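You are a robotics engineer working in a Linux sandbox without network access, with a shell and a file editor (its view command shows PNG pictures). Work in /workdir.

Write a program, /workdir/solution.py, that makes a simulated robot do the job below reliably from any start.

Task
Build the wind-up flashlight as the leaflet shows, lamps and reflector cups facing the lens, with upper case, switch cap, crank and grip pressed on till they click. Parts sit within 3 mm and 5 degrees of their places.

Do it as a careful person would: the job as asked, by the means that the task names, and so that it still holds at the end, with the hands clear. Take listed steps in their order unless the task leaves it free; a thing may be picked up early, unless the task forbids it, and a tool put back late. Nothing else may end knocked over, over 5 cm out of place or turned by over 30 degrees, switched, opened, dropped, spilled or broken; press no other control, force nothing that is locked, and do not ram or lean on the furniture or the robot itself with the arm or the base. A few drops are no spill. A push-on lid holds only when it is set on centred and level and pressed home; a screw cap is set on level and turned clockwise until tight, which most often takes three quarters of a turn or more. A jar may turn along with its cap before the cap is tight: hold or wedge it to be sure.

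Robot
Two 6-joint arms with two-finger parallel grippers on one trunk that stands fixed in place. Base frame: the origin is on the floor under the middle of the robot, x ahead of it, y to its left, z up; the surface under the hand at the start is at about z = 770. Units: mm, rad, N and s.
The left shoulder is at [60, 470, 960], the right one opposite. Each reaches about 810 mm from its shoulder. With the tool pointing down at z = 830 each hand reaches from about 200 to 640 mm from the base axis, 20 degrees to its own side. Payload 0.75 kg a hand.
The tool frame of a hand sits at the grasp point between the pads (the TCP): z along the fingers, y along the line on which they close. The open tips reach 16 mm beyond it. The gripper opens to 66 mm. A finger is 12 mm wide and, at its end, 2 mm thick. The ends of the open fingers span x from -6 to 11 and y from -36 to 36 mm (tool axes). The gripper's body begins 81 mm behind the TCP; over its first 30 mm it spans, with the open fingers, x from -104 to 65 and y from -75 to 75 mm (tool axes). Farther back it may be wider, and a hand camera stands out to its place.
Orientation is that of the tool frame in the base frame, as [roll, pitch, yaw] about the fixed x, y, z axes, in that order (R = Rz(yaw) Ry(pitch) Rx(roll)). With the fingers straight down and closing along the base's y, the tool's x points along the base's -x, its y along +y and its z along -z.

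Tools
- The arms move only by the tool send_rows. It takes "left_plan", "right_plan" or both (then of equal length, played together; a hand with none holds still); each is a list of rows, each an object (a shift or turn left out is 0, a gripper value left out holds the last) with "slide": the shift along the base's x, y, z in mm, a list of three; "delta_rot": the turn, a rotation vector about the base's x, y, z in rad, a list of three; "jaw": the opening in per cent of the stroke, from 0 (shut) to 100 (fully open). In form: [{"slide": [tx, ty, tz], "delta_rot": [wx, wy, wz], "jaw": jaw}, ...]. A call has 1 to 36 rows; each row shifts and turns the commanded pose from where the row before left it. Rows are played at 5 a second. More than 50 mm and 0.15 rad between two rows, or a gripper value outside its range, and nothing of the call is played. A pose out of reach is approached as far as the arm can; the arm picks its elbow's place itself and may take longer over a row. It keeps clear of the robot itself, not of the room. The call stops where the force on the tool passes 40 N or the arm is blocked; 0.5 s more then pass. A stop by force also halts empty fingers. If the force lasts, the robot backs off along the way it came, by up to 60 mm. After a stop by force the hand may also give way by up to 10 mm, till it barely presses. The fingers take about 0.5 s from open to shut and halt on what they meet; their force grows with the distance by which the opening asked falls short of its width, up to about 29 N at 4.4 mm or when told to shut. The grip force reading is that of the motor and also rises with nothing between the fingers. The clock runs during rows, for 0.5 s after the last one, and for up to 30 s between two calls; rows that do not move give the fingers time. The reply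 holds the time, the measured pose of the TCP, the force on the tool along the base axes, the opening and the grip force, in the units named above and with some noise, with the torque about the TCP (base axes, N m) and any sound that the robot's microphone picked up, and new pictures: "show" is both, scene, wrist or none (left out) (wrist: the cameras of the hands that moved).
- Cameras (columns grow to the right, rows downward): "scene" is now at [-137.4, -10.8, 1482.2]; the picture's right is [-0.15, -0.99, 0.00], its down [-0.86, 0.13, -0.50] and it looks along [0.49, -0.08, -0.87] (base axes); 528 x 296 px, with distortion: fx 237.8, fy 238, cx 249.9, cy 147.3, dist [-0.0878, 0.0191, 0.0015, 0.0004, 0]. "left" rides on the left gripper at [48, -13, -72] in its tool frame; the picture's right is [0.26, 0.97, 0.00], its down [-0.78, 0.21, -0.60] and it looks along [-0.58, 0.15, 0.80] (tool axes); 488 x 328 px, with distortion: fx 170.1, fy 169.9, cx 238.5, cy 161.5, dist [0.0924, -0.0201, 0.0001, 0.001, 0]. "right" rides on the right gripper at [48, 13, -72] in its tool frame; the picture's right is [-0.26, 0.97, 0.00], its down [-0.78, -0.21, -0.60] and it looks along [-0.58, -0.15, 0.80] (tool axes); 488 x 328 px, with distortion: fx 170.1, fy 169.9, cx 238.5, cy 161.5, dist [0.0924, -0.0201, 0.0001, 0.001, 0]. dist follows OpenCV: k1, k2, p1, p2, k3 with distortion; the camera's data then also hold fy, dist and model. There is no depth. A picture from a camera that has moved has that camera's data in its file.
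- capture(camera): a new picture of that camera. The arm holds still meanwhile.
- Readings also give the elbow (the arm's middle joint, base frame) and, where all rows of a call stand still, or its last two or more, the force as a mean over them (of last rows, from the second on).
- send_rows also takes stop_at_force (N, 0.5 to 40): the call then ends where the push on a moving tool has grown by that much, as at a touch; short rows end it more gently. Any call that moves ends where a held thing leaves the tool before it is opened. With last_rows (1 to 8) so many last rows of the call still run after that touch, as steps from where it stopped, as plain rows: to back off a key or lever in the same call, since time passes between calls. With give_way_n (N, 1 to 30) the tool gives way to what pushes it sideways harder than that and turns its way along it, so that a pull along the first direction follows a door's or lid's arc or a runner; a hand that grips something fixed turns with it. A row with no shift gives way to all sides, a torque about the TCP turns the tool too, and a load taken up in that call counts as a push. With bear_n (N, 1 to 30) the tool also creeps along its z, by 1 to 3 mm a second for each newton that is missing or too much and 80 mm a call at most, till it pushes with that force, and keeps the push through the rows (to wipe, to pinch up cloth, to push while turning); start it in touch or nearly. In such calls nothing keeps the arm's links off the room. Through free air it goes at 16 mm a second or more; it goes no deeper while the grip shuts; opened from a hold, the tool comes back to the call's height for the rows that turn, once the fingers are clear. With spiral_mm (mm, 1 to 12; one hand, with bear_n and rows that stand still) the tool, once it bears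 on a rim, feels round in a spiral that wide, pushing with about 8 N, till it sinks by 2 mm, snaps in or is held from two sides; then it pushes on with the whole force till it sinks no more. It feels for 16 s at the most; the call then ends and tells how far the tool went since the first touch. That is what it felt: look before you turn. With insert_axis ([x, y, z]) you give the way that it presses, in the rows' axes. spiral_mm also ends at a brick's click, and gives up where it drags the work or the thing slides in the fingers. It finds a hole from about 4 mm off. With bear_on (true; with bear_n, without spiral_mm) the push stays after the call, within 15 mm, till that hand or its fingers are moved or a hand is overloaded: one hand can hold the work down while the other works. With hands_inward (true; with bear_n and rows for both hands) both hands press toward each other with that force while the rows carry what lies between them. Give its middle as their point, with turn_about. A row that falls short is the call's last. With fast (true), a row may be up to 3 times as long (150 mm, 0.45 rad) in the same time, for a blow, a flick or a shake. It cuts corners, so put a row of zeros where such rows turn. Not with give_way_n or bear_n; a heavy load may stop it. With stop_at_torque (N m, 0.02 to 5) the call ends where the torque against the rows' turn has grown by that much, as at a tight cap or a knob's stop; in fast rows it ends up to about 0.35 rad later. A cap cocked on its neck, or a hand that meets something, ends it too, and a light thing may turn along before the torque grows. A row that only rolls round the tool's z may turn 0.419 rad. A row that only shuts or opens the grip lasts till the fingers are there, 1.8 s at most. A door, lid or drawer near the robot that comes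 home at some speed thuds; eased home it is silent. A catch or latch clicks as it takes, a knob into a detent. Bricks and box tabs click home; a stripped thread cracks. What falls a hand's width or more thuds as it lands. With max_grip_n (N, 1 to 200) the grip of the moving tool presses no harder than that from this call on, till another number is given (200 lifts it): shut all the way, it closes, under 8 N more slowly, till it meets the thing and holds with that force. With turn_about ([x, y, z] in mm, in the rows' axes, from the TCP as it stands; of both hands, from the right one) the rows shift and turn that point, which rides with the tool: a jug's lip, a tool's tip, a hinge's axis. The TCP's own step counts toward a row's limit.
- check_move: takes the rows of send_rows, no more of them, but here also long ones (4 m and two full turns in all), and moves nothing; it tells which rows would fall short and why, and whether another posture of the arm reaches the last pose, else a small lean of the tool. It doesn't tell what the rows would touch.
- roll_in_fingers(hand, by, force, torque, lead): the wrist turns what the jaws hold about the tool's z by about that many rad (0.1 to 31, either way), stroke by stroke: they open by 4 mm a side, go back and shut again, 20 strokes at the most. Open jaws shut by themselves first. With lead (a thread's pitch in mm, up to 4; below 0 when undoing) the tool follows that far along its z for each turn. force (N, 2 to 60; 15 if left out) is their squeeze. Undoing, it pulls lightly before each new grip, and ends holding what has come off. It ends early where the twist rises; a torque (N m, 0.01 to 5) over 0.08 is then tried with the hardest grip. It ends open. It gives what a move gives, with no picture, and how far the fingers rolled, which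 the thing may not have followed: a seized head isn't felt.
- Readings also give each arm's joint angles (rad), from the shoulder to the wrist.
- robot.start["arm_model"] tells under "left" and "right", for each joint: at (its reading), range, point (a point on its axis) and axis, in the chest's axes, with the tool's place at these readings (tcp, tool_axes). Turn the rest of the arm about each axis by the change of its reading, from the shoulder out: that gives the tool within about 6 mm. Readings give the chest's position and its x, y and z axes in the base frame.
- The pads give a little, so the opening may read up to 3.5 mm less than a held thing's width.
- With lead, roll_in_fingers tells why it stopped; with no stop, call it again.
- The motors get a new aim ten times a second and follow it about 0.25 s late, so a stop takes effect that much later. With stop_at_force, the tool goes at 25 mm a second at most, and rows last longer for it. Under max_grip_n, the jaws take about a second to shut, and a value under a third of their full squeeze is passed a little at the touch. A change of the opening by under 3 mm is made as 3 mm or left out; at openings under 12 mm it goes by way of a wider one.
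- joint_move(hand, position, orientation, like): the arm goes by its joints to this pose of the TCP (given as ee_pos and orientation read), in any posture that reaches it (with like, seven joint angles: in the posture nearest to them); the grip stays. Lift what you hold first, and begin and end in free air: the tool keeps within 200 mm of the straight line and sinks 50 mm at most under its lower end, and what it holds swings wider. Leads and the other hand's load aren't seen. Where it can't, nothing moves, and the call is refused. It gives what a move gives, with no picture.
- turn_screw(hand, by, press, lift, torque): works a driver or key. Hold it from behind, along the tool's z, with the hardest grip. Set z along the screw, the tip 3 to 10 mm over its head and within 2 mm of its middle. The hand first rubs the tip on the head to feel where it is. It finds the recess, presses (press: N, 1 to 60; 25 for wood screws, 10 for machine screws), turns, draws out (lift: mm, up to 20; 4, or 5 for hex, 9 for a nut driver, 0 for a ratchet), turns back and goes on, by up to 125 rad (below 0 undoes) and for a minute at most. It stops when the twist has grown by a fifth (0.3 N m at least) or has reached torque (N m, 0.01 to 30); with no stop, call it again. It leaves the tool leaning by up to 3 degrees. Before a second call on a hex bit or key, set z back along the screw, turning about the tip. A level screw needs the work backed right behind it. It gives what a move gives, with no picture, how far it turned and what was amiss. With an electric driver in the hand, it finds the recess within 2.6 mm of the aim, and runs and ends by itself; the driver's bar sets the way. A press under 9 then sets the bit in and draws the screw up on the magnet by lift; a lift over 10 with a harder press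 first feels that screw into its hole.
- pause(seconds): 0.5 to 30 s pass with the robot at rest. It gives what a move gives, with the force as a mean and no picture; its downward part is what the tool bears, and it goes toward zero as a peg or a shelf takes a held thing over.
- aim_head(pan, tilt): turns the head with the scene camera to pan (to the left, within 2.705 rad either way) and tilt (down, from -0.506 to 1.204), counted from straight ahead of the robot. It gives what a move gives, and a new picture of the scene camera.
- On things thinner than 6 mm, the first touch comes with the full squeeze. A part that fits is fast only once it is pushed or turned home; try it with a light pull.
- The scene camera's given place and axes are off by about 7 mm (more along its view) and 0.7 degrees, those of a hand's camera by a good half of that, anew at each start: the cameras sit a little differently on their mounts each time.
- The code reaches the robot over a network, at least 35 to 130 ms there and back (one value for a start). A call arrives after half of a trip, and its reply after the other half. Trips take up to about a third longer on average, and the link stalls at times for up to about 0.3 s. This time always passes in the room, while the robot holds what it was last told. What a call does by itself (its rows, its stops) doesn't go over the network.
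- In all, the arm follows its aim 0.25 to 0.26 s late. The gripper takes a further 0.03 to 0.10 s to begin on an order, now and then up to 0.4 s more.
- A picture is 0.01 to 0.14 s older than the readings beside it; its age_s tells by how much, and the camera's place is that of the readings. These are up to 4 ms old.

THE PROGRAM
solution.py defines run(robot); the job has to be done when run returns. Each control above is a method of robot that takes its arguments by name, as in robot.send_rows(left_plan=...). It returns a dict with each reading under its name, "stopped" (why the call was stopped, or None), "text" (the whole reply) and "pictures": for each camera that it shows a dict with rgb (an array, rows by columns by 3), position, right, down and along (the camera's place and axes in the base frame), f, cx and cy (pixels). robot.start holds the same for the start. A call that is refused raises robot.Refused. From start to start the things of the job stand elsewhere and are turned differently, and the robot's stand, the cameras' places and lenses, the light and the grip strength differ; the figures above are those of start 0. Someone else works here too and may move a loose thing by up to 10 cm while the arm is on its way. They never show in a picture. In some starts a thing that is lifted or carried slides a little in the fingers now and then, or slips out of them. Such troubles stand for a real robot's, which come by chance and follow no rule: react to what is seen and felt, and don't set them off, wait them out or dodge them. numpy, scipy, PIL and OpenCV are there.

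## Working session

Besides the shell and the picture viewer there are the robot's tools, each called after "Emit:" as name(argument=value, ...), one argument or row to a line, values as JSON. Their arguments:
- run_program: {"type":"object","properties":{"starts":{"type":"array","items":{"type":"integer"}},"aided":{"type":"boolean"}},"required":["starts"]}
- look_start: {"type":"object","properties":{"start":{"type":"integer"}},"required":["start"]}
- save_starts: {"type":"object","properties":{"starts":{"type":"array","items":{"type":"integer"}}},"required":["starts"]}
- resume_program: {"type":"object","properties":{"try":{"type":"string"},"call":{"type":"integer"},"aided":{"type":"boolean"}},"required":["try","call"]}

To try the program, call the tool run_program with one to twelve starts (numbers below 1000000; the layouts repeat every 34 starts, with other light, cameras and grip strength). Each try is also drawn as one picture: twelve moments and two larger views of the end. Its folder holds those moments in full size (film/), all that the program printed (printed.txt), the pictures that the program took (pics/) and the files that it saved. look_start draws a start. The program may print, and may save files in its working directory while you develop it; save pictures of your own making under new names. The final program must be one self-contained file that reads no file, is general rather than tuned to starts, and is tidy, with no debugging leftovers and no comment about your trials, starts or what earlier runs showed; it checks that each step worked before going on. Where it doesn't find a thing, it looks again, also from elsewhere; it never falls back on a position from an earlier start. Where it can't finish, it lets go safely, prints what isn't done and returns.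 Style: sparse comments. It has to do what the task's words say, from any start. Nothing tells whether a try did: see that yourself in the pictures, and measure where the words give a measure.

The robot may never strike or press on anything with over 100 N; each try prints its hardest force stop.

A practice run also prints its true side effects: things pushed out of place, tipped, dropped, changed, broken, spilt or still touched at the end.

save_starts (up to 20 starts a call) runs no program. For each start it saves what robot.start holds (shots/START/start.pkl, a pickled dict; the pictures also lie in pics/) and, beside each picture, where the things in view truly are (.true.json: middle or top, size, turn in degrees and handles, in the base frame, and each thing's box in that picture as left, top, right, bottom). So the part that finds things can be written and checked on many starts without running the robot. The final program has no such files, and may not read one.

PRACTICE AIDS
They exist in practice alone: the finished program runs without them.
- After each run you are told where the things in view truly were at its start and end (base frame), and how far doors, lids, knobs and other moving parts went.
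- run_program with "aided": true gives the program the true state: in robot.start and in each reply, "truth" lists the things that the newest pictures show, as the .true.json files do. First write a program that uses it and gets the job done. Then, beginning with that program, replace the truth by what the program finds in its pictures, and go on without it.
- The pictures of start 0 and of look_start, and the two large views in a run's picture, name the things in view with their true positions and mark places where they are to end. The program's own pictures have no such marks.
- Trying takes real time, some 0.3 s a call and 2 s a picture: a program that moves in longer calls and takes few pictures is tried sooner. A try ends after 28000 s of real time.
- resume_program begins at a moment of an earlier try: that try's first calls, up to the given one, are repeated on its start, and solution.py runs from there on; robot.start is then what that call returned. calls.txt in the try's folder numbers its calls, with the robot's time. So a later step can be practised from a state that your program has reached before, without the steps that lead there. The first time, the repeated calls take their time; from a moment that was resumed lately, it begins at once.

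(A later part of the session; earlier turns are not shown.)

```bash
cd /workdir; sed -n 420,660p src/i_job.py
```

```text
    def descend(self, arm, point, goal, depth):
        """Lowers a point of the held part to a depth over its seat, feeling for the way in; whether it is in."""
        kind, snaps = self.held[0].kind, arm.snaps
        caught = max(min(kind.entry - 2 - kind.give, 0.62 * kind.entry), depth + 1)
        if kind.aside.any():
            arm.settle(point, goal + 0.7 * kind.aside + EZ * (kind.entry + 1.5), 1.0, 3)
        if kind is UPPER_CASE:
            for y in 0, 1.4, -1.4, 2.4, -2.4:
                arm.settle(point, goal + (0, y, kind.entry + 1.8), 0.35)
                if arm.lower(point, goal + EY * y, depth, kind.entry - 1.5) < 5:
                    return True
                arm.ease()
            return False
        arm.settle(point, goal + EZ * (kind.entry + 1.8), 0.35)
        heights = [np.inf, arm.lower(point, goal, depth - 0.7 * kind.give, kind.entry - 1.5 - kind.give)]
        while caught < heights[-1] < heights[-2] - 1.5 and arm.snaps == snaps:
            arm.feel_round(3.5)
            heights.append(apply(arm.pose, point)[2] - goal[2])
        return heights[-1] <= caught and abs(apply(arm.pose, point)[0] - goal[0]) < 4.5 or arm.snaps > snaps

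    def insert(self, arm, T):
        """Sets the held part into its seat and pushes it home."""
        part, snaps = self.held[0], arm.snaps
        kind = part.kind

        def rise():
            return apply(T, kind.middle)[2] - apply(part.seat, kind.middle)[2]

        def mark(X):
            """The point of the tool that is to meet the seat's point X, and that place."""
            point = apply(self.held[1] @ inv(T) @ shift(z=rise()) @ part.seat, X)
            return point, apply(part.seat, X + EZ * kind.entry) - EZ * kind.entry

        for _ in range(3):
            T = self.carry(arm, T, seats(part), kind.aside + EZ * (kind.entry + 9 - rise()), SEAT_PLAY, True)
            point, goal = mark(kind.nose)
            engaged = self.descend(arm, point, goal, rise())
            self.check_hold(arm)
            if engaged:
                break
            arm.ease()
            self.loosen(1.0)
            arm.rise(max(goal[2] + kind.entry + 8 - apply(arm.pose, point)[2], 6))
        else:
            raise Trouble(f'the {part.name} does not find its seat')
        point, goal = mark(np.zeros(3))
        if arm.snaps == snaps and apply(arm.pose, point)[2] - goal[2] > rise() + 1.5 + kind.clicks:
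            arm.lower(point, goal, rise(), np.inf, 8)
        if kind.clicks:
            part.snapped = arm.snaps > snaps or arm.push(point, 31, goal[2] - 2.5 - 2 * kind.give)
        self.let_go(arm, SEAT_PLAY)
        part.pose, part.felt = shift(z=-rise()) @ T, True

    def press(self, part):
        """Presses a part home with the shut fingertips; whether there was room to."""
        kind, terrain = part.kind, self.terrain()
        top = apply(part.pose, kind.top) if kind.clicks else part.centre + kind.top - kind.middle
        poses = LOOKOUTS.copy()
        poses[:, :3, 3] = top + EZ * 3 - poses[:, :3, :3] @ PAD
        choices = [cheapest(poses, strain(arm, poses) + (arm is not self.active), lambda T: terrain.crowding(T, 0))
                   for arm in self.arms]
        arm, (T, _) = min(zip(self.arms, choices), key=lambda choice: choice[1][1])
        if T is None:
            return False
        self.use(arm)
        self.go(arm, shift(z=22) @ T, 0, terrain)
        self.look(arm)
        self.hover(arm, shift(z=8) @ T)
        self.look(arm)
        tips = PAD + np.array([[-4.85, 0, 0], [4.85, 0, 0]])
        lowness = np.exp(-(tips - PAD) @ T[2, :3] / 0.7)
        point, snaps = lowness @ tips / lowness.sum(), arm.snaps
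        depth = -max(part.misplacement()[1], 0) - 3 - kind.give
        arm.settle(point, top + EZ * 3)
        height = arm.lower(point, top, depth, 0, 7)
        if kind.clicks and not part.snapped:
            part.snapped = arm.snaps > snaps or height > depth + 0.4 and arm.push(point, 33, top[2] + depth - 2)
        arm.ease()
        self.loosen(1.0)
        arm.rise(15)
        return True

    def move(self, part, goals):
        """Makes one move of a part toward one of goals; None stands for its seat."""
        for graze in 0, 0.5, 2, 4:
            move = plan(self.arms, part, goals or seats(part), self.terrain(part), graze)
            if move is not None:
                break
        else:
            return False
        k, grasp, part.pose, T, last = move
        arm, width = self.arms[k], part.kind.widths[grasp]
        lift = part.kind.entry + 5 if part.is_on_case() else 12
        part.dislike[k, grasp] += 1.0
        part.dislike[k, part.kind.widths == width] += 0.7
        self.grasp(arm, part, part.kind.grasps[grasp], width, graze)
        part.pose, part.felt = None, False
        arm.rise(max(lift, 12))
        self.check_hold(arm)
        if last and not goals:
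            self.insert(arm, T)
        else:
            self.put_down(arm, T)
        return True

    def make_room(self, part):
        """Takes away the loose part that lies nearest to one that cannot be reached."""
        near = [p for p in self.parts if not p.built and p is not part and p.pose is not None
                and norm(p.centre - part.centre) < p.kind.radius + part.kind.radius + 45]
        for other in sorted(near, key=lambda p: norm(p.centre - part.centre) - p.kind.radius)[:2]:
            self.seek(other)
            if self.move(other, resting_places(other.kind, self.terrain())):
                return
        raise Trouble(f'the {part.name} cannot be grasped')

    def free_hand(self):
        """After a mishap: lifts the hand clear and puts down what it still holds."""
        arm = self.active
        if self.held is None:
            if arm.force > arm.TOUCH or self.terrain().clearance(arm.pose[None], finger_points(arm.width))[0] < 3:
                arm.ease()
                arm.rise(25)
            return
        part, H, width = self.held
        arm.grip(0)
        if part.pose is not None or arm.width < 0.7:
            pose, under = part.pose, apply(arm.pose, PAD) * [1, 1, 0]
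            self.let_go(arm, SEAT_PLAY if part.is_on_case() else PICK_PLAY)
            part.pose = set_down(part.kind, np.eye(3), under) if pose is None else pose
            return
        arm.ease()
        arm.rise(12)
        terrain, R = self.terrain(), (arm.pose @ H)[:3, :3]
        hanging = [(shift(z=z) @ set_down(part.kind, R, spot), 6 + z / 2) for spot in terrain.free_spots(20) for z in (0, 4, 10, 18)]
        T = best_place(arm, part.kind, H, resting_places(part.kind, terrain) + hanging, terrain, arm.width + PICK_PLAY)
        if T is None:
            raise Trouble(f'there is no room to put the {part.name} down')
        self.convey(arm, shift(z=15) @ T @ inv(H))
        arm.lower(PAD, apply(T @ inv(H), PAD), -0.3)
        self.let_go(arm, PICK_PLAY)

    def build(self, part):
        """Goes on with a part until it is seen in its seat, or has clicked."""
        part.built, pressed = False, False
        for _ in range(16):
            try:
                self.free_hand()
                if part.snapped:
                    self.track(part, self.close_views(part.centre))
                else:
                    self.seek(part)
                part.built = part.snapped if part.kind.clicks else part.sits()
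                if part.built:
                    return
                pressed = not pressed and part.is_engaged() and self.press(part)
                if not pressed and not self.move(part, None):
                    self.make_room(part)
            except Trouble as trouble:
                print(f'{part.name}: {trouble}')
        raise Missing(f'the {part.name} does not go into its place')

    def review(self):
        """Before the case is closed: builds anew what has come out of its seat."""
        inner = [p for p in self.parts if p.built]
        for x in -30, 50:
            views = self.close_views(np.array([x, 0, 20.0]))
            for part in inner:
                if abs(part.centre[0] - x) < 40 and self.track(part, views) and not part.sits(1.5):
                    part.built = False
        for part in inner:
            if not part.built:
                self.build(part)

    def swing_crank(self, by):
        """Takes the crank by its grip, lifts its arm level and winds it on by an angle."""
        crank, grip = self.kit['crank'], self.kit['grip']
        level = frame(rot(EZ * heading(crank.pose)), crank.seat[:3, 3])
        path = [level @ turn(EZ * a) for a in np.linspace(0, by, 2 + int(abs(by) / 0.2))]
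        motions = np.array(path + [path[-1] @ turn(-3 * DEG * EY)]) @ inv(crank.pose)
        k, grasp, grip.pose = plan_stroke(self.arms, grip, motions, self.terrain(grip))
        arm = self.arms[k]
        grip.dislike[k, grasp] += 0.5
        self.grasp(arm, grip, GRIP.grasps[grasp], GRIP.widths[grasp])
        start, crank_in_hand = arm.pose, inv(arm.pose) @ crank.pose
        for T in motions @ start:
            arm.line(T, free=False)
            arm.step(PAD, apply(T, PAD), free=False)
            crank.pose = arm.pose @ crank_in_hand
        self.let_go(arm, PICK_PLAY)

    def rest_crank(self):
        """Sees to it that the crank's arm lies on the switch cap and its hub is down."""
        crank, grip = self.kit['crank'], self.kit['grip']
        for _ in range(8):
            try:
                self.free_hand()
                views = self.close_views(crank.centre)
                self.refit_host(crank, views)
                crank.pose = hunt(views, CRANK.shape, crank.pose, spread(1.5, [3, 3, 7]), self.scenery(crank, grip), 16).T
                grip.pose = grip.seat
                left = wrap(heading(self.kit['upper case'].pose) + np.pi - heading(crank.pose))
                if abs(left) > 10 * DEG:
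                    self.swing_crank(np.clip(left, -0.9, 0.9))
                elif angle(crank.pose[:3, 2], EZ) < 5.3 * DEG or not self.press(crank):
                    return
            except Trouble as trouble:
                print(f'crank: {trouble}')
        raise Missing('the crank does not rest on the switch cap')

    def work(self):
        self.find_bench()
        self.take_stock(sum((self.calibrate(arm) for arm in self.arms), []))
        for part in self.parts:
            if part.kind is UPPER_CASE:
                self.review()
            self.build(part)
        self.rest_crank()

    def withdraw(self):
        for _ in range(2):
            with suppress(Trouble):
                self.free_hand()
        for _ in range(2):
            with suppress(Trouble):
                if self.active:
                    self.park(self.active)
                return


def run(robot):
    builder = Builder(robot)
    try:
        builder.work()
        print('The flashlight is built.')
    except (Trouble, Missing) as trouble:
        print(f'Stopped: {trouble}. Not mounted:', ', '.join(p.name for p in builder.parts if not p.built) or 'nothing')
    finally:
        builder.withdraw()
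```

```bash
cd /workdir; cat src/f_arm.py src/a_geom.py
```

```text
# ---------------------------------------------------------------- one arm

class Trouble(Exception):
    """A step that did not work."""


class Slack:
    """How far each joint's command leads it within its friction band, tracked by a particle filter."""
    BAND = np.array([3, 14, 8, 3, 4, 3]) * 1e-3

    def __init__(self, n=400):
        self.random = np.random.default_rng(1)
        self.band = self.BAND[:, None] * np.exp(0.3 * self.random.normal(size=(6, n)))
        self.forget()

    def forget(self):
        self.lead = self.band * self.random.uniform(-1, 1, self.band.shape)

    def follow(self, orders, moved, seconds, noise, free):
        """Updates the particles after a run of orders. When the tool is not free, the lead beyond the band is a push."""
        shape = self.band.shape
        orders = orders[..., None] + np.zeros(shape)
        orders[-1] += noise @ self.random.normal(size=(noise.shape[1], shape[1]))
        held, lead = self.lead, self.lead + orders.sum(0)
        if not free:
            self.lead = lead - moved[:, None]
            return
        for order in orders:
            held = np.clip(held + order, -self.band, self.band)
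        held *= np.exp(-seconds / 17)
        off = (lead - held - moved[:, None]) / (0.0006 + 0.05 * np.abs(moved[:, None]))
        weight = np.cumsum((1 + off ** 2 / 4) ** -2.5, 1)
        picks = np.array([np.searchsorted(w, (np.arange(shape[1]) + 0.5) / shape[1] * w[-1]) for w in weight])
        self.lead = np.take_along_axis(held, picks, 1)
        usual = self.BAND[:, None]
        band = np.take_along_axis(self.band, picks, 1)
        self.band = usual * (band / usual) ** 0.995 * np.exp(0.025 * self.random.normal(size=shape))

    def best_shift(self, to_joints, to_miss, miss):
        """The shift of the command that is likeliest to remove a miss."""
        band, lead = self.band[:, ::8], self.lead[:, ::8]
        best = np.linalg.solve(to_miss @ to_joints, miss)
        for width in 5.0, 2.5, 1.2, 0.6, 0.3, 0.15:
            shifts = best + width * np.r_[np.zeros((1, 3)), self.random.normal(size=(150, 3))]
            ahead = lead + (shifts @ to_joints.T)[..., None]
            gain = to_miss @ (ahead - 0.95 * np.clip(ahead, -band, band))
            cost = ((gain.mean(2) - miss) ** 2 + 0.4 * gain.var(2)).sum(1) + 0.004 * (shifts ** 2).sum(1)
            best = shifts[cost.argmin()]
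        return best


def straight(start, end):
    """Poses along a straight move that slows down at its end."""
    d = gap(end, start)
    size = max(norm(d[:3]) / 12, norm(d[3:]) / 0.08)
    n = int(size) + 2 if size > 0.05 else 0
    return [nudge(start, d * (1 - (1 - (k + 1) / n) ** 1.6)) for k in range(n)]


class Arm:
    STIFFNESS, TOUCH = np.array([43, 265, 227, 10, 37, 10]) * 1e3, 5.5

    def __init__(self, robot, name):
        self.robot, self.name, self.side = robot, name, 1 if name == 'right' else -1
        self.calibration, self.slack = Calibration(self.side), Slack()
        self.gains, self.snaps = np.ones(3), 0
        self.read(robot.start)
        self.mount = inv(forward(self.side, self.q) @ self.calibration.flange()) @ View(robot.start['pictures'][name]).pose

    def read(self, reply):
        self.reply, self.time = reply, reply['time']
        self.q = read_joints(self.name, reply)
        self.width, self.force = reply[self.name + '_width'], reply[self.name + '_contact_force'][2]
        self.snaps += any(line.startswith('heard') and 'snap' in line for line in reply['text'].splitlines())

    @property
    def pose(self):
        return self.calibration.tool(self.q)

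    def sag(self, q):
        return chain(self.side, q)[1][2] * [0, 4.2e-5, 2.5e-5, 0, 0, 0]

    def aim(self, aims, **options):
        """Moves the joints' commands from the first of aims through the others."""
        poses = [forward(self.side, q + self.sag(q)) for q in aims]
        return self.send(list(map(gap, poses[1:], poses)), np.diff(aims, axis=0), **options)

    def send(self, steps, orders=np.zeros((1, 6)), jaw=None, free=True, jaw_step=0, **options):
        """Plays steps (shift and turn) that change the joints' commands by orders."""
        rows = []
        for k, d in enumerate(steps):
            n = int(max(norm(d[:3]) / 48, norm(d[3:]) / 0.145)) + 1
            rows += [dict(slide=(d[:3] / n).tolist(), delta_rot=(d[3:] / n).tolist()) for _ in range(n)]
            if k == jaw_step and jaw is not None:
                rows[-n]['jaw'] = float(np.clip(jaw / 0.66, 0, 100))
        q, then = self.q, self.time
        for k in range(0, len(rows), 36):
            try:
                self.read(self.robot.send_rows(**{self.name + '_plan': rows[k:k + 36]}, **options))
            except self.robot.Refused as refusal:
                raise Trouble(refusal)
            stopped = self.reply['stopped']
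            if stopped or 'out of reach' in self.reply['text'] or 'bear_n' in options:
                self.slack.forget()
                if 'bear_n' in options or 'now the measured one' in (stopped or ''):
                    self.slack.lead -= 0.6 * self.sag(self.q)[:, None]
                if stopped and free:
                    raise Trouble(stopped)
                return
        rough = np.linalg.pinv(chain(self.side, self.q)[1])[:, 3:] * 0.004 * np.any(np.array(steps)[:, 3:])
        noise = np.c_[np.eye(6) * 0.0005 * np.any(steps), rough]
        free = free and (len(rows) > 3 or abs(self.force) < self.TOUCH)
        self.slack.follow(orders, self.q - q, min(self.time - then - 0.2 * len(rows), 20), noise, free)

    def follow(self, path, **options):
        """Goes along joint angles, taking up the slack wherever a joint turns round."""
        path = np.vstack([self.q, path])
        band, leads = self.slack.band.mean(1), [self.slack.lead.mean(1)]
        for step in np.diff(path, axis=0):
            leads.append(np.clip(leads[-1] + 6 * step, -0.9 * band, 0.9 * band))
        self.aim(path + leads, **options)

    def to_joints(self):
        return np.linalg.pinv(chain(self.side, self.q + self.slack.lead.mean(1))[1])[:, :3]

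    def slide(self, shifts, **options):
        """Pure shifts of the command; they are carried out more finely than turns."""
        return self.send([np.r_[d, 0, 0, 0] for d in shifts], shifts @ self.to_joints().T, **options)

    def line(self, T, **options):
        self.follow([self.calibration.joints(S) for S in straight(self.pose, T) or [T]], **options)

    def step(self, point, goal, **options):
        """One fine step that brings a point of the tool to a goal."""
        here = apply(self.pose, point)
        W = np.diag([1, 1, 0.5])
        J = self.calibration.tool(self.q, here)[1][:3, :6]
        d = self.slack.best_shift(self.to_joints(), W @ J, W @ (goal - here))
        return self.slide([0.75 * d, 0.25 * d] if norm(d) > 3 else [d], **options)

    def settle(self, point, goal, tolerance=0.4, tries=6):
        for _ in range(tries):
            if norm((goal - apply(self.pose, point)) * [1, 1, 0.4]) < tolerance or self.force > self.TOUCH + 1:
                return
            self.step(point, goal)
        if norm((goal - apply(self.pose, point)) * [1, 1, 0.4]) > 3.5:
            raise Trouble('the hand does not get there')

    def lower(self, point, goal, depth, guided=-np.inf, force=TOUCH):
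        """Lowers a point of the tool over a goal until it is down to depth or bears with a force; returns its height.

        Below the height guided, it is left to the seat to steer."""
        before = np.inf
        for _ in range(22):
            here = apply(self.pose, point)
            height = here[2] - goal[2]
            if height < depth + 0.4 or self.force > force + 4 * (before - height > 1):
                break
            before = height
            self.step(point, np.r_[(here if height < guided else goal)[:2], goal[2] + max(height - 2.4, depth - 0.6)])
        return apply(self.pose, point)[2] - goal[2]

    def ease(self):
        for _ in range(4):
            if self.force > self.TOUCH - 1:
                self.slide([EZ * min(0.6 * self.force - 1.5, 3)], free=False)

    def rise(self, height):
        start = apply(self.pose, PAD)
        for z in np.linspace(0, 1, int(height / 5) + 2)[1:] ** 1.3 * height:
            self.step(PAD, start + EZ * z)

    def travel(self, T, lift, jaw=None):
        """A move by the joints, raised wherever lift(pose) asks for it."""
        joints, tool = self.calibration.joints, self.calibration.tool
        start, end = (shift(z=lift(S)) @ S for S in (self.pose, T))
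        q0, q1 = joints(start), joints(end)
        poses = [tool(q0 + (q1 - q0) * t) for t in np.linspace(0, 1, 13)]
        n = int(sum(max(norm(d[:3]) / 30, norm(d[3:]) / 0.1) for d in map(gap, poses[1:], poses))) + 3
        t = np.arange(1, n) / n
        poses = [tool(q0 + (q1 - q0) * k) for k in 0.35 * t + 0.65 * t * t * (3 - 2 * t)]
        lifts = np.array([lift(S) for S in poses])
        poses = [shift(z=(lifts - 8 * np.abs(np.arange(n - 1) - k)).max()) @ S for k, S in enumerate(poses)]
        up = straight(self.pose, start)
        self.follow([joints(S) for S in up + poses + [end] + straight(end, T)], jaw=jaw, jaw_step=len(up))

    def bear(self, point, force):
        """Loads the joints so that a point of the tool, which is in touch, pushes down with a force."""
        upward = self.calibration.tool(self.q, apply(self.pose, point))[1][2, :6]
        load = -upward * np.clip(force - self.force, -20, 6) / self.STIFFNESS
        self.aim(self.q + self.slack.lead.mean(1) + np.outer([0, 0.33, 0.67, 1, 1, 1], load), free=False)

    def push(self, point, limit, floor):
        """Pushes down ever harder, up to a snap, a force or a height, and lets up again; whether it snapped."""
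        snaps = self.snaps
        for force in np.minimum(np.arange(8, limit + 8, 3.5), limit):
            self.bear(point, force)
            if self.snaps > snaps or self.reply['stopped'] or apply(self.pose, point)[2] < floor:
                break
        for _ in range(5):
            if self.force > 7:
                self.bear(point, self.force / 2 + 1)
        return self.snaps > snaps

    def feel_round(self, radius):
        self.send(np.zeros((2, 6)), free=False, bear_n=4, spiral_mm=radius, insert_axis=[0, 0, -1])

    def grip(self, width):
        self.send(np.zeros((3, 6)), jaw=width, free=width > 0)

    def shot(self):
        self.send(np.zeros((1, 6)), show='wrist')
        return self.reply['pictures'][self.name], self.q, self.width

    def view(self, picture, q, width):
        view = View(picture, self.gains)
        view.pose = self.calibration.tool(q) @ self.mount
        view.bodies = [(Shape(fingers(width), 50), inv(self.mount))]
        return view

    def find_fingers(self, shots):
        """Colour gains and the camera's true place on the hand, from shots with open fingers."""
        pictures, q, _ = zip(*shots)
        self.gains = np.median([g for g in map(white_balance, pictures) if g is not None], 0)
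        given = [inv(forward(self.side, a)) @ View(p).pose for p, a in zip(pictures, q)]
        view = View({**pictures[0], 'rgb': np.mean([p['rgb'] for p in pictures], 0)}, self.gains)
        view.pose = inv(self.calibration.flange()) @ nudge(given[0], np.mean([gap(T, given[0]) for T in given], 0))
        ends, along = Shape(fingers(self.width)[:4]), unit(PAD - view.pose[:3, 3])
        fit = max((hunt([view], ends, shift(*along * depth), spread(4, 0.5), tries=12) for depth in range(-21, 22, 3)),
                  key=lambda fit: fit.score)
        self.mount = inv(fit.T) @ view.pose

from contextlib import suppress
from copy import copy, deepcopy
from itertools import islice

import cv2
import numpy as np
from numpy.linalg import inv
from scipy.linalg import block_diag
from scipy.spatial.transform import Rotation

DEG = np.pi / 180
EX, EY, EZ = np.eye(3)


# ---------------------------------------------------------------- geometry

def norm(v):
    return float(np.linalg.norm(v))


def unit(v):
    v = np.asarray(v, float)
    return v / (np.linalg.norm(v, axis=-1, keepdims=True) + 1e-12)


def rot(w):
    return cv2.Rodrigues(np.asarray(w, float))[0]


def rotvec(R):
    return Rotation.from_matrix(R).as_rotvec()


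def frame(R=None, p=(0, 0, 0)):
    T = np.eye(4)
    if R is not None:
        T[:3, :3] = R
    T[:3, 3] = p
    return T


def shift(x=0.0, y=0.0, z=0.0):
    return frame(None, (x, y, z))


def turn(w):
    return frame(rot(w))


def apply(T, X):
    return np.asarray(X, float) @ T[:3, :3].T + T[:3, 3]


def nudge(T, x):
    """T shifted by x[:3] and turned by x[3:] about its own origin, in outer axes."""
    return frame(rot(x[3:]) @ T[:3, :3], T[:3, 3] + x[:3])


def gap(A, B):
    """The nudge that takes B to A."""
    return np.r_[A[:3, 3] - B[:3, 3], rotvec(A[:3, :3] @ B[:3, :3].T)]


def align(a, b):
    """The shortest rotation that takes direction a to b."""
    a, b = unit(a), unit(b)
    axis = np.cross(a, b)
    if norm(axis) < 1e-9:
        axis = np.cross(a, EX if abs(a[0]) < 0.9 else EY)
    return rot(unit(axis) * np.arccos(np.clip(a @ b, -1, 1)))


def angle(a, b):
    return float(np.arccos(np.clip(unit(a) @ unit(b), -1, 1)))


def heading(T):
    return np.arctan2(T[1, 0], T[0, 0])


def wrap(a):
    return (a + np.pi) % (2 * np.pi) - np.pi
```

```bash
cd /workdir; cat src/d_models.py src/h_search.py
```

```text
# ---------------------------------------------------------------- the hand and the bench

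def fingers(width, flare=0):
    sections = [(16, -4.4, 5.3, 0, 1.5), (-6, -12.4, 9.4, 2.2, 11.9), (-40, -24.9, 17.5, 5.6, 23.1 + flare / 3),
                (-44, -25, 24, 6, 25 + flare / 3), (-70, -25, 27, 8, 28 + flare)]
    return [dict(stuff=FINGER, corners=np.array([[s[1 + i], side * (width / 2 + s[3 + j]), s[0]]
                                                 for s in pair for j in (0, 1) for i in (0, 1)]))
            for pair in zip(sections, sections[1:]) for side in (-1, 1)]


def skin(pieces, step):
    """Points all over the faces of blocks."""
    points = []
    for a, b, c, d in np.array([p['corners'] for p in pieces])[:, BLOCK_FACES].reshape(-1, 4, 3):
        u, v = (np.linspace(0, 1, int(max(norm(e), norm(f)) / step) + 2) for e, f in ((b - a, c - d), (d - a, c - b)))
        u, v = (w.reshape(-1, 1) for w in np.meshgrid(u, v))
        points.append((a + u * (b - a)) * (1 - v) + (d + u * (c - d)) * v)
    return np.unique(np.vstack(points).round(1), axis=0)


def ribs(piece, step):
    """Points along the four long edges of a finger's piece."""
    low, high = piece['corners'].reshape(2, 4, 3)
    return np.linspace(low, high, int(norm(high[0] - low[0]) / step) + 2).reshape(-1, 3)


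FINGER_PIECES = fingers(0, 12)[1::2]
TIPS = np.vstack([skin(FINGER_PIECES[:1], 4.0), skin(FINGER_PIECES[1:], 18.0), ribs(FINGER_PIECES[0], 2.0), ribs(FINGER_PIECES[1], 3.0)])
BODY = skin([box((-30, 40), (-66, 66), (-78, -112), VOID), box((36, 65), (-27, 27), (-72, -112), VOID),
             box((-111, 0), (-24, 24), (-98, -152), VOID), box((-35, 35), (-35, 35), (-112, -230), VOID)], 32.0)


def finger_points(width):
    one = TIPS + [0, width / 2, 0]
    return np.vstack([one, one * [1, -1, 1]])


# The bench has its origin under the middle of the lower case, on the mat; x points to the lens.
MAT_X, MAT_Y, MAT_THICK, TABLE_EDGE, TABLE_Z = (-279.5, 279.5), (-170, 49.5), 9.0, -190.0, 770.0
FLOOR, WALL = 3.5, 19.7
POSTS = [(-32, 17.1, 24.2), (-8, 21.8, 28.7), (18.1, 26.3, 33.1)]
HOLDERS = 135, 195


def lower_case():
    pieces = [box((-75, 75), (-28, 28), (0, FLOOR), ORANGE), box((-75, -72), (-28, 28), (0, WALL), ORANGE),
              rod(14.2, (FLOOR, 8.3), ORANGE, (-52, 0), 12.4)]
    for s in (-1, 1):
        pieces += [box((-75, 75), (s * 28, s * 25), (0, WALL), ORANGE), rod(9.5, (FLOOR, 8.3), ORANGE, (34.1, s * 15.2), 7.9)]
        pieces += [box(x, (s * 20.7, s * 27), (FLOOR, 17.6), ORANGE) for x in ((46.3, 48.3), (52.3, 54.3), (67.3, 69.2), (73.2, 75))]
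    for x, shoulder_z, top in POSTS:
        pieces += [rod(3.5, (FLOOR, shoulder_z), ORANGE, (x, 0)), rod(1.3, (shoulder_z, top), STEEL, (x, 0))]
    return pieces


def fixtures():
    pieces = [box(MAT_X, MAT_Y, (-MAT_THICK, 0), MAT), box((138.5, 146.5), (-122, -98), (0, 7.8), WOOD)]
    for s in (-1, 1):
        pieces += [box((s * 75.9, s * 83.8), (-36.8, 36.8), (0, 6.3), WOOD)]
        pieces += [box((s * 20, s * 83.8), (t * 28.9, t * 36.8), (0, 6.3), WOOD) for t in (-1, 1)]
        pieces += [box((x + s * 1.9, x + s * 7), (-20, 20), (0, 8.5), WOOD) for x in HOLDERS]
    return pieces


FIXTURES, BENCH = Shape(fixtures(), 3.0), Shape(fixtures() + lower_case(), 3.0)
TABLE_TOP = Shape([box((-900, 900), (-300, 600), (-40, -MAT_THICK), TABLE)], 1000)
I4 = np.eye(4)
BATTERY_BOX = Shape([box((-48, 48), (-38, 38), (-MAT_THICK, 35), VOID)], 1000)
KEEP_OUT = [(BATTERY_BOX, frame(rot(EZ * 9 * DEG), (205, 138, 0))), (BATTERY_BOX, frame(rot(EZ * -5 * DEG), (350, 122, 0))),
            (Shape([box((-535, -376), (-178, -102), (-MAT_THICK, 48), VOID)], 1000), I4)]


# ---------------------------------------------------------------- the parts

def hold(at, width, cost=0.0, across=EY, pitch=(-60, 60), depth=3):
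    """A family of grasps round a point: the fingers close along across and come in at any pitch about it."""
    poses = []
    for a in np.arange(pitch[0], pitch[1] + 1, 7.5) * DEG:
        z = rot(unit(across) * a) @ -(EY if across[2] else EZ)
        for y in unit(across), -unit(across):
            R = np.c_[np.cross(y, z), y, z]
            poses.append((frame(R, at - R @ (PAD - EZ * depth)), width, cost))
    return poses


class Kind:
    """A sort of part, with its origin under its middle as built and x toward the lens.

    entry: how far above its seat it begins to engage; give: how far its seat yields to a push;
    aside: how far toward the lens it keeps on the way down, to pass its neighbour; nose: where it fits most tightly;
    ups: what points up when it rests on a flat top; flips: axes of half turns that make no difference;
    wrong: the axis of a half turn that looks much the same but is wrong; plain: the support of a sure fit."""

    def __init__(self, colour, pieces, holds, entry, ups, spins=False, flips=(), wrong=None, clicks=False,
                 give=0.0, aside=0.0, nose=0.0):
        self.colour, self.entry, self.spins, self.wrong, self.clicks, self.give = colour, entry, spins, wrong, clicks, give
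        self.shape, self.ups, self.aside, self.nose = Shape(pieces, 1.5), unit(ups), aside * EX, nose * EX
        self.plain = {MIRROR: 0.32, STEEL: 0.21, GREY: 0.24, WHITE: 0.26, GLASS: 0.33, BLACK: 0.18}.get(colour, 0.15)
        low, high = self.shape.points.min(0), self.shape.points.max(0)
        self.middle, self.size = (low + high) / 2, high - low
        self.radius = np.linalg.norm(self.shape.points - self.middle, axis=1).max()
        self.top = EZ * (100 - self.shape.cast(np.array([0, 2.0, 100]), -EZ[None])[0][0])
        flips = [I4] + [self.half_turn(axis) for axis in flips]
        self.turns = np.array([F @ turn(EZ * a) for F in flips for a in np.arange(0, 360, 10 if spins else 360) * DEG])
        holds = [h for h in sum(holds, []) if self.shape.distance(apply(h[0], finger_points(h[1] + 3))).min() > 1.2]
        self.grasps, self.widths, self.costs = (np.array([h[k] for h in holds]) for k in range(3))

    def half_turn(self, axis):
        return shift(*self.middle) @ turn(axis * np.pi) @ shift(*-self.middle)


def gear(colour, radius, hub, height):
    pieces = [rod(radius, (0, 3.3), colour, bore=1.6), rod(hub, (3.3, height), colour, bore=1.6 * (colour != RED))]
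    holds = [hold((0, 0, z), 2 * hub, cost) for z, cost in ((min(height - 4.5, 13), 0), (height - 2, 0.7))]
    holds.append(hold((0, 0, 1.6), 2 * radius, 3, pitch=(-180, 175)))
    return Kind(colour, pieces, holds, 7.5, [EZ, -EZ, (3.3 - height, 0, hub - radius)], spins=True, aside=2.5)


def plate(colour, half, pieces, **more):
    holds = [hold((0, 0, z), 48, cost, pitch=(-90, 90)) for z, cost in ((25, 0.6), (28, 1.0))]
    holds += [hold((0, y, z), 2 * half, cost + abs(y) / 30, EX, (-67.5, 67.5)) for y in (-14, 0, 14) for z, cost in ((24, 0), (28, 0.5))]
    holds += [hold((0, 0, 15.5), 31, 1.0, EZ, ANY)] + [hold((0, 0, 15.5), 48, 1.2, pitch=(a, a + 60)) for a in (-120, 60)]
    for a in np.array([37.5, 45, 60, 90]) if half < 3 else []:
        holds += [hold((s * (4.85 * np.cos(a * DEG) - 0.9), 0, 24), 48, 1.5, pitch=(s * a, s * a), depth=0) for s in (-1, 1)]
    pieces = [box((-half, half), (-24, 24), (0, 31), colour)] + pieces
    return Kind(colour, pieces, holds, 16.5, [EZ, EX, -EX, EY], **more)


def peg(colour, pieces, width, length, heights, entry, **more):
    holds = [hold((0, 0, z), width, cost, pitch=pitch) for z, cost, pitch in heights]
    holds.append(hold((0, 0, length / 2), length, 1.5, EZ, (0, 0)))
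    return Kind(colour, pieces, holds, entry, [EZ, EX, -EZ], spins=True, **more)


PAD = np.array([0.45, 0, 16])
LAMPS, SIDEWAYS = (-15, 0, 15), np.c_[EY, EZ, EX]
ABOVE, BELOW, ANY = (-90, 90), (90, 270), (-180, 175)
DYNAMO = Kind(STEEL, [rod(12, (0, 13), STEEL), rod(4.3, (13, 24), BRASS)],
              [hold((0, 0, 10), 24, 0, pitch=ANY), hold((0, 0, 12), 24, 0.6), hold((0, 0, 18.5), 8.6, 0.5), hold((0, 0, 21), 8.6, 1)],
              5.1, [EZ, EX], spins=True)
CELL = peg(GREEN, [rod(7.5, (0, 21), GREEN)], 15, 21, [(15, 0, ABOVE), (17.5, 0.4, ABOVE), (20, 1.2, ABOVE)], 5.1, flips=[EY])
BOARD = plate(GREEN, 1.5, [box((1.5, 1.7), (y - 3.3, y + 3.3), (12.2, 18.8), YELLOW) for y in LAMPS], flips=[EX], wrong=EZ)
LENS = plate(GLASS, 1.5, [], flips=[EX, EY, EZ], aside=3)
REFLECTOR = plate(MIRROR, 6, [rod(r, (s * 6, s * 6.05), HOLE, (y, 15.5), axes=SIDEWAYS)
                             for y in LAMPS for s, r in ((-1, 2.9), (1, 7))], flips=[EX], wrong=EZ, aside=3)
LOWER_CASE = Kind(ORANGE, lower_case(), [], 0, [EZ])
UPPER_CASE = Kind(BLACK, [box((-75, 75), (-28, 28), (16.2, 19.2), BLACK), box((-75, -72), (-28, 28), (0, 18.2), BLACK),
                          rod(6.25, (19.2, 19.25), HOLE, (18, 0)), rod(2, (19.2, 25.5), STEEL, (52, 0))]
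                  + [box((-75, 75), (s * 28, s * 25), (0, 18.2), BLACK) for s in (-1, 1)],
                  [hold((x, 0, 11), 56, (x / 35) ** 2) for x in (-40, -20, 0, 20, 40)], 16, [EZ, -EZ],
                  wrong=EZ, clicks=True, nose=50)
CAP = peg(CYAN, [rod(7, (0, 9), CYAN), rod(2.8, (-0.05, 0), HOLE)], 14, 9,
          [(5.5, 0, ABOVE), (7.5, 0.4, ABOVE), (9, 1.5, ABOVE), (3.5, 0, BELOW), (1.5, 0.4, BELOW)], 6.2, wrong=EX, clicks=True)
GRIP = peg(BLACK, [rod(7.3, (0, 15.7), BLACK), rod(5.8, (15.7, 18), BLACK)], 14.6, 18,
           [(9.5, 0, ANY), (12, 0.3, ABOVE), (14.5, 1.5, ABOVE), (4, 1.5, BELOW)], 8.6, wrong=EX, clicks=True, give=3.0)
CRANK = Kind(GREY, [rod(8.8, (0, 14.4), GREY, bore=4.9), rod(8.8, (12.4, 14.4), GREY),
                    box((-57.6, -6), (-4.3, 4.3), (7.8, 13.4), GREY), rod(2, (13.4, 22), STEEL, (-52.5, 0))],
             [hold((0, 0, 9), 17.6, abs(a) / 60, rot(EZ * a * DEG) @ EY, ANY) for a in (-35, -18, 0, 18, 35)]
             + [hold((-52.5, 0.4 * s, 18.6), 4, 2, EX, sorted((45 * s, 53 * s)), 0) for s in (-1, 1)]
             + [hold((0, 0, 1), 17.6, 2, EX, BELOW), hold((-20, 0, 10.6), 5.6, 0.3, EZ, ANY)],
             9, [(0.16, 0, 1), (0.078, 1, 0), (0.078, -1, 0), (-0.127, 0, -1)], clicks=True)

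# The leaflet's steps: each part, and its place on the part that bears it. The crank's weight tips the drive gear
# on its pin, so its arm is set over the switch cap, which keeps that tilt under 5 degrees.
STEPS = [('dynamo', DYNAMO, 'lower case', shift(-52, 0, FLOOR)),
         ('first cell', CELL, 'lower case', shift(34.1, 15.2, FLOOR)),
         ('second cell', CELL, 'lower case', shift(34.1, -15.2, FLOOR)),
         ('small gear', gear(WHITE, 15.8, 5.8, 18), 'lower case', shift(-32, 0, 17.1)),
         ('middle gear', gear(YELLOW, 17.8, 5.8, 14), 'lower case', shift(-8, 0, 21.8)),
         ('drive gear', gear(RED, 19.6, 4.5, 25.5), 'lower case', shift(18.1, 0, 26.3)),
         ('lamp board', BOARD, 'lower case', shift(50.3, 0, FLOOR)),
         ('reflector', REFLECTOR, 'lower case', shift(60.8, 0, FLOOR)),
         ('lens', LENS, 'lower case', shift(71.25, 0, FLOOR)),
         ('upper case', UPPER_CASE, 'lower case', shift(0, 0, 20)),
         ('switch cap', CAP, 'upper case', shift(52, 0, 19.3)),
         ('crank', CRANK, 'drive gear', shift(0, 0, 17) @ turn(EZ * np.pi)),
         ('grip', GRIP, 'crank', shift(-52.5, 0, 13.7))]
EASIEST_TO_TELL = ['upper case', 'drive gear', 'middle gear', 'first cell', 'second cell', 'switch cap', 'small gear',
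                   'lamp board', 'crank', 'grip', 'dynamo', 'lens', 'reflector']


# ---------------------------------------------------------------- finding things

def bench_in(picture):
    """The bench's pose in the base frame from a picture of the head camera, or None."""
    gains = white_balance(picture)
    if gains is None:
        return None
    view, top = View(picture, gains), TABLE_Z + MAT_THICK
    blue = cv2.morphologyEx((view.like(MAT) > 0.4).astype(np.uint8), cv2.MORPH_OPEN, np.ones((3, 3)))
    count, labels, stats, _ = cv2.connectedComponentsWithStats(blue)
    if count < 2:
        return None
    large = 1 + np.flatnonzero(stats[1:, 4] > 0.15 * stats[1:, 4].max())
    hull = cv2.convexHull(np.argwhere(np.isin(labels, large))[:, ::-1])
    orange = (view.like(ORANGE) > 0.4) * cv2.fillConvexPoly(np.zeros_like(blue), hull, 1)
    count, _, stats, centres = cv2.connectedComponentsWithStats(orange)
    middle, size, yaw = cv2.minAreaRect(view.on_plane(hull[:, 0], top)[:, :2].astype(np.float32))
    if count < 2 or not 400 < max(size) < 700:
        return None
    case = view.on_plane(centres[1 + stats[1:, 4].argmax()], top + 10)[:2]
    yaw = (yaw + 90 * (size[1] > size[0])) * DEG
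    if (case - middle) @ [-np.sin(yaw), np.cos(yaw)] < 0:
        yaw += np.pi
    rough = frame(rot(EZ * yaw), (*case, top))
    T = hunt([view], BENCH, rough, spread([12, 12, 6], [0.7, 0.7, 3]), [(TABLE_TOP, rough)], 8).T
    return frame(rot(EZ * heading(T)), (*T[:2, 3], top))


def mat_edge(xy):
    """The distance from a place to the mat's nearest edge, the way out across that edge, and the point on it."""
    inside = np.array([xy[0] - MAT_X[0], MAT_X[1] - xy[0], xy[1] - MAT_Y[0], MAT_Y[1] - xy[1]])
    out = (-EX, EX, -EY, EY)[inside.argmin()]
    return abs(inside.min()), out, xy + out * inside.min()


def set_down(kind, R, xy):
    """The pose in which a part, turned by R and with its middle over xy, touches the ground."""
    T = frame(R, np.r_[xy[:2], 0] - R @ kind.middle)
    X = apply(T, kind.shape.points)
    return shift(z=(ground(X) - X[:, 2]).max()) @ T


def headings(kind, up, step):
    yaws = [0] if kind.spins and abs(up[2]) > 0.99 else np.arange(0, 2 * np.pi - 0.01, step)
    return [rot(EZ * yaw) @ align(up, EZ) for yaw in yaws]


def lies_flat(kind, T):
    return np.ptp(ground(apply(T, kind.shape.points))) == 0


def rest_info(kind, T):
    """What is known of a resting part beforehand: one that straddles the mat's edge may lean."""
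    flat = lies_flat(kind, T)
    return about(spread([6, 6, 0.8 if flat else 3], [1, 1, 12] if flat else [9, 9, 12]), T[:3, :3] @ kind.middle)


def nearest_views(views, point, count):
    """The views that show a point best, from directions that differ."""
    def seen(v):
        uv = v.see(point + np.array([[0, 0, 0], [12, 0, 0], [-12, 0, 0], [0, 12, 0], [0, -12, 0]]))
        return v.shows(uv).all() and not (cast(v.bodies, v.rays(uv))[0] < norm(point - v.pose[:3, 3]) - 15).any()
    left, chosen = [v for v in views if seen(v)], []
    while left and len(chosen) < count:
        def cost(v):
            way = v.pose[:3, 3] - point
            return norm(way) * (1 + sum(np.exp(-angle(way, c.pose[:3, 3] - point) / 0.25) for c in chosen))
        chosen.append(min(left, key=cost))
        left.remove(chosen[-1])
    return chosen


def convinces(kind, fit, least):
    return fit.support > least * kind.plain and fit.count > 2.5 * kind.radius


def merit(fit):
    return (fit.support - 0.08) * fit.count ** 0.6


def intrudes(kind, T, others, depth=1.4):
    X = apply(T, kind.shape.points[::len(kind.shape.points) // 40])
    near = [(shape, S) for shape, S in others if shape is BENCH or norm(S[:3, 3] - T[:3, 3]) < 90 + 2 * kind.radius]
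    return any(shape.distance(apply(inv(S), X)).min() < -depth for shape, S in near if shape is not TABLE_TOP)


def locate(kind, views, centre, others, radius=0.0, keep=8):
    """The best fit of a part that rests somewhere round centre, tried in all its ways of resting."""
    distance, out, edge = mat_edge(centre)
    tilts = [0] + ([12, 24, 36] if kind.spins else [14]) * int(distance < kind.radius + radius)
    guesses = []
    for up in kind.ups:
        for R in headings(kind, up, 2 * np.pi / max(24, int(kind.radius * 1.2))):
            for tilt in tilts if kind.spins and up[2] > 0.99 else tilts[:2]:
                tilted = rot(np.cross(EZ, out) * tilt * DEG) @ R
                places = [centre] if len(tilts) == 1 else [edge + out * kind.radius * k for k in ((0.4,) if tilt else (-1, 1))]
                for T in (set_down(kind, tilted, place) for place in places):
                    guesses.append((0, shift(*(centre - apply(T, kind.middle))[:2]) @ T))
    wide = radius + 5 + 0.35 * kind.radius
    for view, reach, count in zip(views, (wide, 4, 3), (6 * keep, 2 * keep, keep)):
        slid = []
        for total, T in guesses:
            outline, middle = Outline(view, kind.shape, T), apply(T, kind.middle)
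            if len(outline.uv) < 9:
                slid.append((total, T))
                continue
            pixels = reach * view.f / norm(middle - view.pose[:3, 3])
            for score, d in slide(outline, pixels, max(1.2, pixels / 14), 2 if reach == wide else 1):
                S = set_down(kind, T[:3, :3], view.on_plane(view.see(middle) + d, middle[2])) if reach == wide else T
                slid.append((total + score * outline.border.sum() ** 0.3, S))
        slid.sort(key=lambda g: -g[0])
        guesses = list(islice((g for g in slid if reach != wide or not intrudes(kind, g[1], others)), count)) or slid[:count]
    fits = [Fit(views, kind.shape, T, rest_info(kind, T), others, (4, 3, 2, 1.5)) for _, T in guesses[:keep]]
    return polish(kind, views, max(fits, key=merit), others)


def about_middle(kind, T, x):
    return nudge(T @ shift(*kind.middle), x) @ shift(*-kind.middle)


def polish(kind, views, best, others, tries=10):
    """Shakes a fit out of a nearby false minimum."""
    random = np.random.default_rng(0)
    for _ in range(tries):
        tilt = 0 if lies_flat(kind, best.T) else 0.1
        T = about_middle(kind, best.T, random.normal(size=6) * [1.5, 1.5, 0, tilt, tilt, 3 / kind.radius])
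        T = set_down(kind, T[:3, :3], apply(T, kind.middle))
        best = max(best, Fit(views, kind.shape, T, rest_info(kind, T), others, (3, 2, 1.5, 1.5)), key=merit)
    return best


def conviction(fit):
    """A fit's support, weighed by how well the holes and lamps show where it puts them."""
    if not fit.outlines:
        return 1e-6
    marked = np.concatenate([np.isin([o.inner, o.outer], (HOLE, YELLOW)).any(0) for o in fit.outlines])
    return fit.support * (fit.hits[marked].mean() / 0.12 if marked.sum() > 20 else 1) + 1e-6


def right_way_round(kind, views, T, others):
    """The better of the fits of a resting part as it seems to lie and turned round, and how many times better it is."""
    fits = [polish(kind, views, Fit(views, kind.shape, S, rest_info(kind, S), others, (3, 2, 1.5)), others, 4)
            for S in (T, T @ kind.half_turn(kind.wrong))]
    worse, better = sorted(fits, key=conviction)
    return better, conviction(better) / conviction(worse)


class Overview:
    """A level just over the ground as many views show it, and how odd each place of it looks that no known body hides."""
    STEP = 2.0
    x, y = np.meshgrid(np.arange(-366, 366, STEP), np.arange(-196, 96, STEP))
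    CELLS = np.dstack([x, y, ground(np.dstack([x, y]))])

    def __init__(self, views, bodies, height=0.0):
        on_mat = self.CELLS[..., 2] == 0
        tones, weights = map(np.array, zip(*[self.laid_flat(view, bodies, height) for view in views]))
        seen = np.minimum(weights.sum(0) / 0.1, 1)
        weights /= weights.sum(0) + 1e-6
        order = np.argsort(tones, 0)
        below = np.cumsum(np.take_along_axis(np.broadcast_to(weights[..., None], tones.shape), order, 0), 0) < 0.5
        self.tones = np.take_along_axis(np.take_along_axis(tones, order, 0), below[:-1].sum(0)[None], 0)[0]
        colour = self.tones[..., 1:].copy()
        mat, table = np.array(LOOKS[MAT][:2]), np.array(LOOKS[TABLE][:2])
        mixed = colour - table - np.clip((colour - table) @ (mat - table) / norm(mat - table) ** 2, 0, 1.1)[..., None] * (mat - table)
        band = 9 + 2 * int(height / 4)
        border = cv2.morphologyEx(on_mat.astype(np.uint8), cv2.MORPH_GRADIENT, np.ones((band, band))) > 0
        for area, plain in (on_mat, mat), (~on_mat, table):
            colour[area] -= plain + self.blur(np.clip(colour - plain, -0.06, 0.06), 25, (area & ~border) * seen)[area]
        colour[border] = mixed[border]
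        tint = (self.blur(colour, 2, seen) ** 2).sum(-1) / np.where(on_mat | border, 0.12, 0.07) ** 2
        light = tones[..., 0]
        detail = sum(w * np.minimum(np.abs(v - self.blur(v, 4, w > 0)) / 0.25, 1) for v, w in zip(light, weights))
        detail = self.blur(detail, 3, ~border * (self.y > TABLE_EDGE + 7) * seen)
        self.odd = np.clip(tint / (1 + tint) + 2 * np.maximum(detail - 0.15, 0), 0, 1) * seen * (self.y > TABLE_EDGE + 1)

    def blur(self, image, mm, weight):
        weight = np.float32(weight).reshape(weight.shape + (1,) * (image.ndim - 2))
        total, count = (cv2.GaussianBlur(np.float32(a), (0, 0), mm / self.STEP) for a in (image * weight, weight))
        return total / (count.reshape(weight.shape) + 1e-5)

    def laid_flat(self, view, bodies, height):
        free, to_cam = view.inside.astype(np.uint8), inv(view.pose)
        for shape, T in view.bodies + [(shape, to_cam @ T) for shape, T in bodies + [(BENCH, I4)]]:
            for piece in shape.pieces:
                P = apply(T, corners_of(piece))
                if piece['stuff'] != MAT and P[:, 2].min() > 1:
                    cv2.fillConvexPoly(free, cv2.convexHull(np.clip(view.pixel(P), -5000, 5000).astype(np.int32)), 0)
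        X = self.CELLS + height * EZ
        P = apply(to_cam, X)
        uv, far = view.pixel(P).astype(np.float32), np.linalg.norm(P, axis=-1)
        weight = (200 / np.maximum(far, 150)) ** 4 * (view.pose[2, 3] - X[..., 2]) / far * (P[..., 2] > 20)
        weight *= np.where(ground(view.on_plane(uv, 0)) == self.CELLS[..., 2], 1, 0.02 + (height > 0))
        weight *= cv2.remap(cv2.erode(free, np.ones((7, 7))), uv, None, cv2.INTER_NEAREST)
        return cv2.remap(view.tones, uv, None, cv2.INTER_LINEAR), weight.astype(np.float32)

    def blobs(self):
        """Masks of the odd places, with how odd they are at least."""
        blobs, taken = [], np.zeros(self.odd.shape, bool)
        for level in 0.8, 0.55:
            solid = (self.odd > level).astype(np.uint8)
            solid -= cv2.morphologyEx(solid, cv2.MORPH_OPEN, np.ones((1, 65))) * (self.CELLS[..., 2] < 0)
            thick = cv2.morphologyEx(solid, cv2.MORPH_OPEN, cv2.getStructuringElement(cv2.MORPH_ELLIPSE, (5, 5)))
            solid = cv2.morphologyEx(thick, cv2.MORPH_CLOSE, np.ones((7, 7)))
            count, labels = cv2.connectedComponents(solid)
            blobs += [(labels == k, level) for k in range(1, count) if taken[labels == k].mean() < 0.6]
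            taken |= solid > 0
        return blobs

    def spots(self, kind):
        """Odd places, each with a cost for how little its size and colour suit a kind."""
        colour, (small, middle, large) = likeness(self.tones, kind.colour), np.sort(kind.size)
        for mask, level in self.blobs():
            whole, own = self.CELLS[mask], self.CELLS[mask & (colour > 0.3)]
            for cells in [whole] + [own] * (8 < len(own) < 0.6 * len(whole)):
                centre, size, _ = cv2.minAreaRect(np.float32(cells[:, :2]))
                area = len(cells) * self.STEP ** 2
                cost = (np.log((max(size) + self.STEP) / (large + 5)) / 0.35) ** 2
                cost += (np.log(area / np.clip(area, 0.8 * small * large, 1.5 * middle * large + 200)) / 0.5) ** 2
                cost += 10 * (0.8 - level) + 3 * (centre[1] < MAT_Y[0]) + 5 * (centre[1] > 82) + 1.5 * (cells is own)
                yield cost - 2 * np.log(0.03 + colour[mask].sum() / len(cells)), np.r_[centre, whole[:, 2].max() + small / 2]


def candidates(kind, views, bodies):
    """The places where the views may show a part of this kind, the likeliest first."""
    heights = [0] + [30] * (kind.colour in (MIRROR, GLASS))
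    spots = []
    for cost, spot in sorted((s for h in heights for s in Overview(views, bodies, h).spots(kind)), key=lambda s: s[0]):
        if cost < 16 and all(norm(spot - other) > 10 for other in spots):
            spots.append(spot)
    return spots


def find(kind, views, bodies):
    """The best fit of a kind among its likeliest places, or None."""
    best, worth = None, 0.9 * kind.plain
    for rank, spot in enumerate(candidates(kind, views, bodies)[:4]):
        nearest = nearest_views(views, spot, 3)
        if nearest and worth < 1.4 * kind.plain:
            fit = locate(kind, nearest, spot, [(BENCH, I4), (TABLE_TOP, I4)] + bodies, 12)
            if convinces(kind, fit, worth / 0.9 ** rank / kind.plain) and not intrudes(kind, fit.T, bodies):
                best, worth = fit, fit.support * 0.9 ** rank
    return best
```

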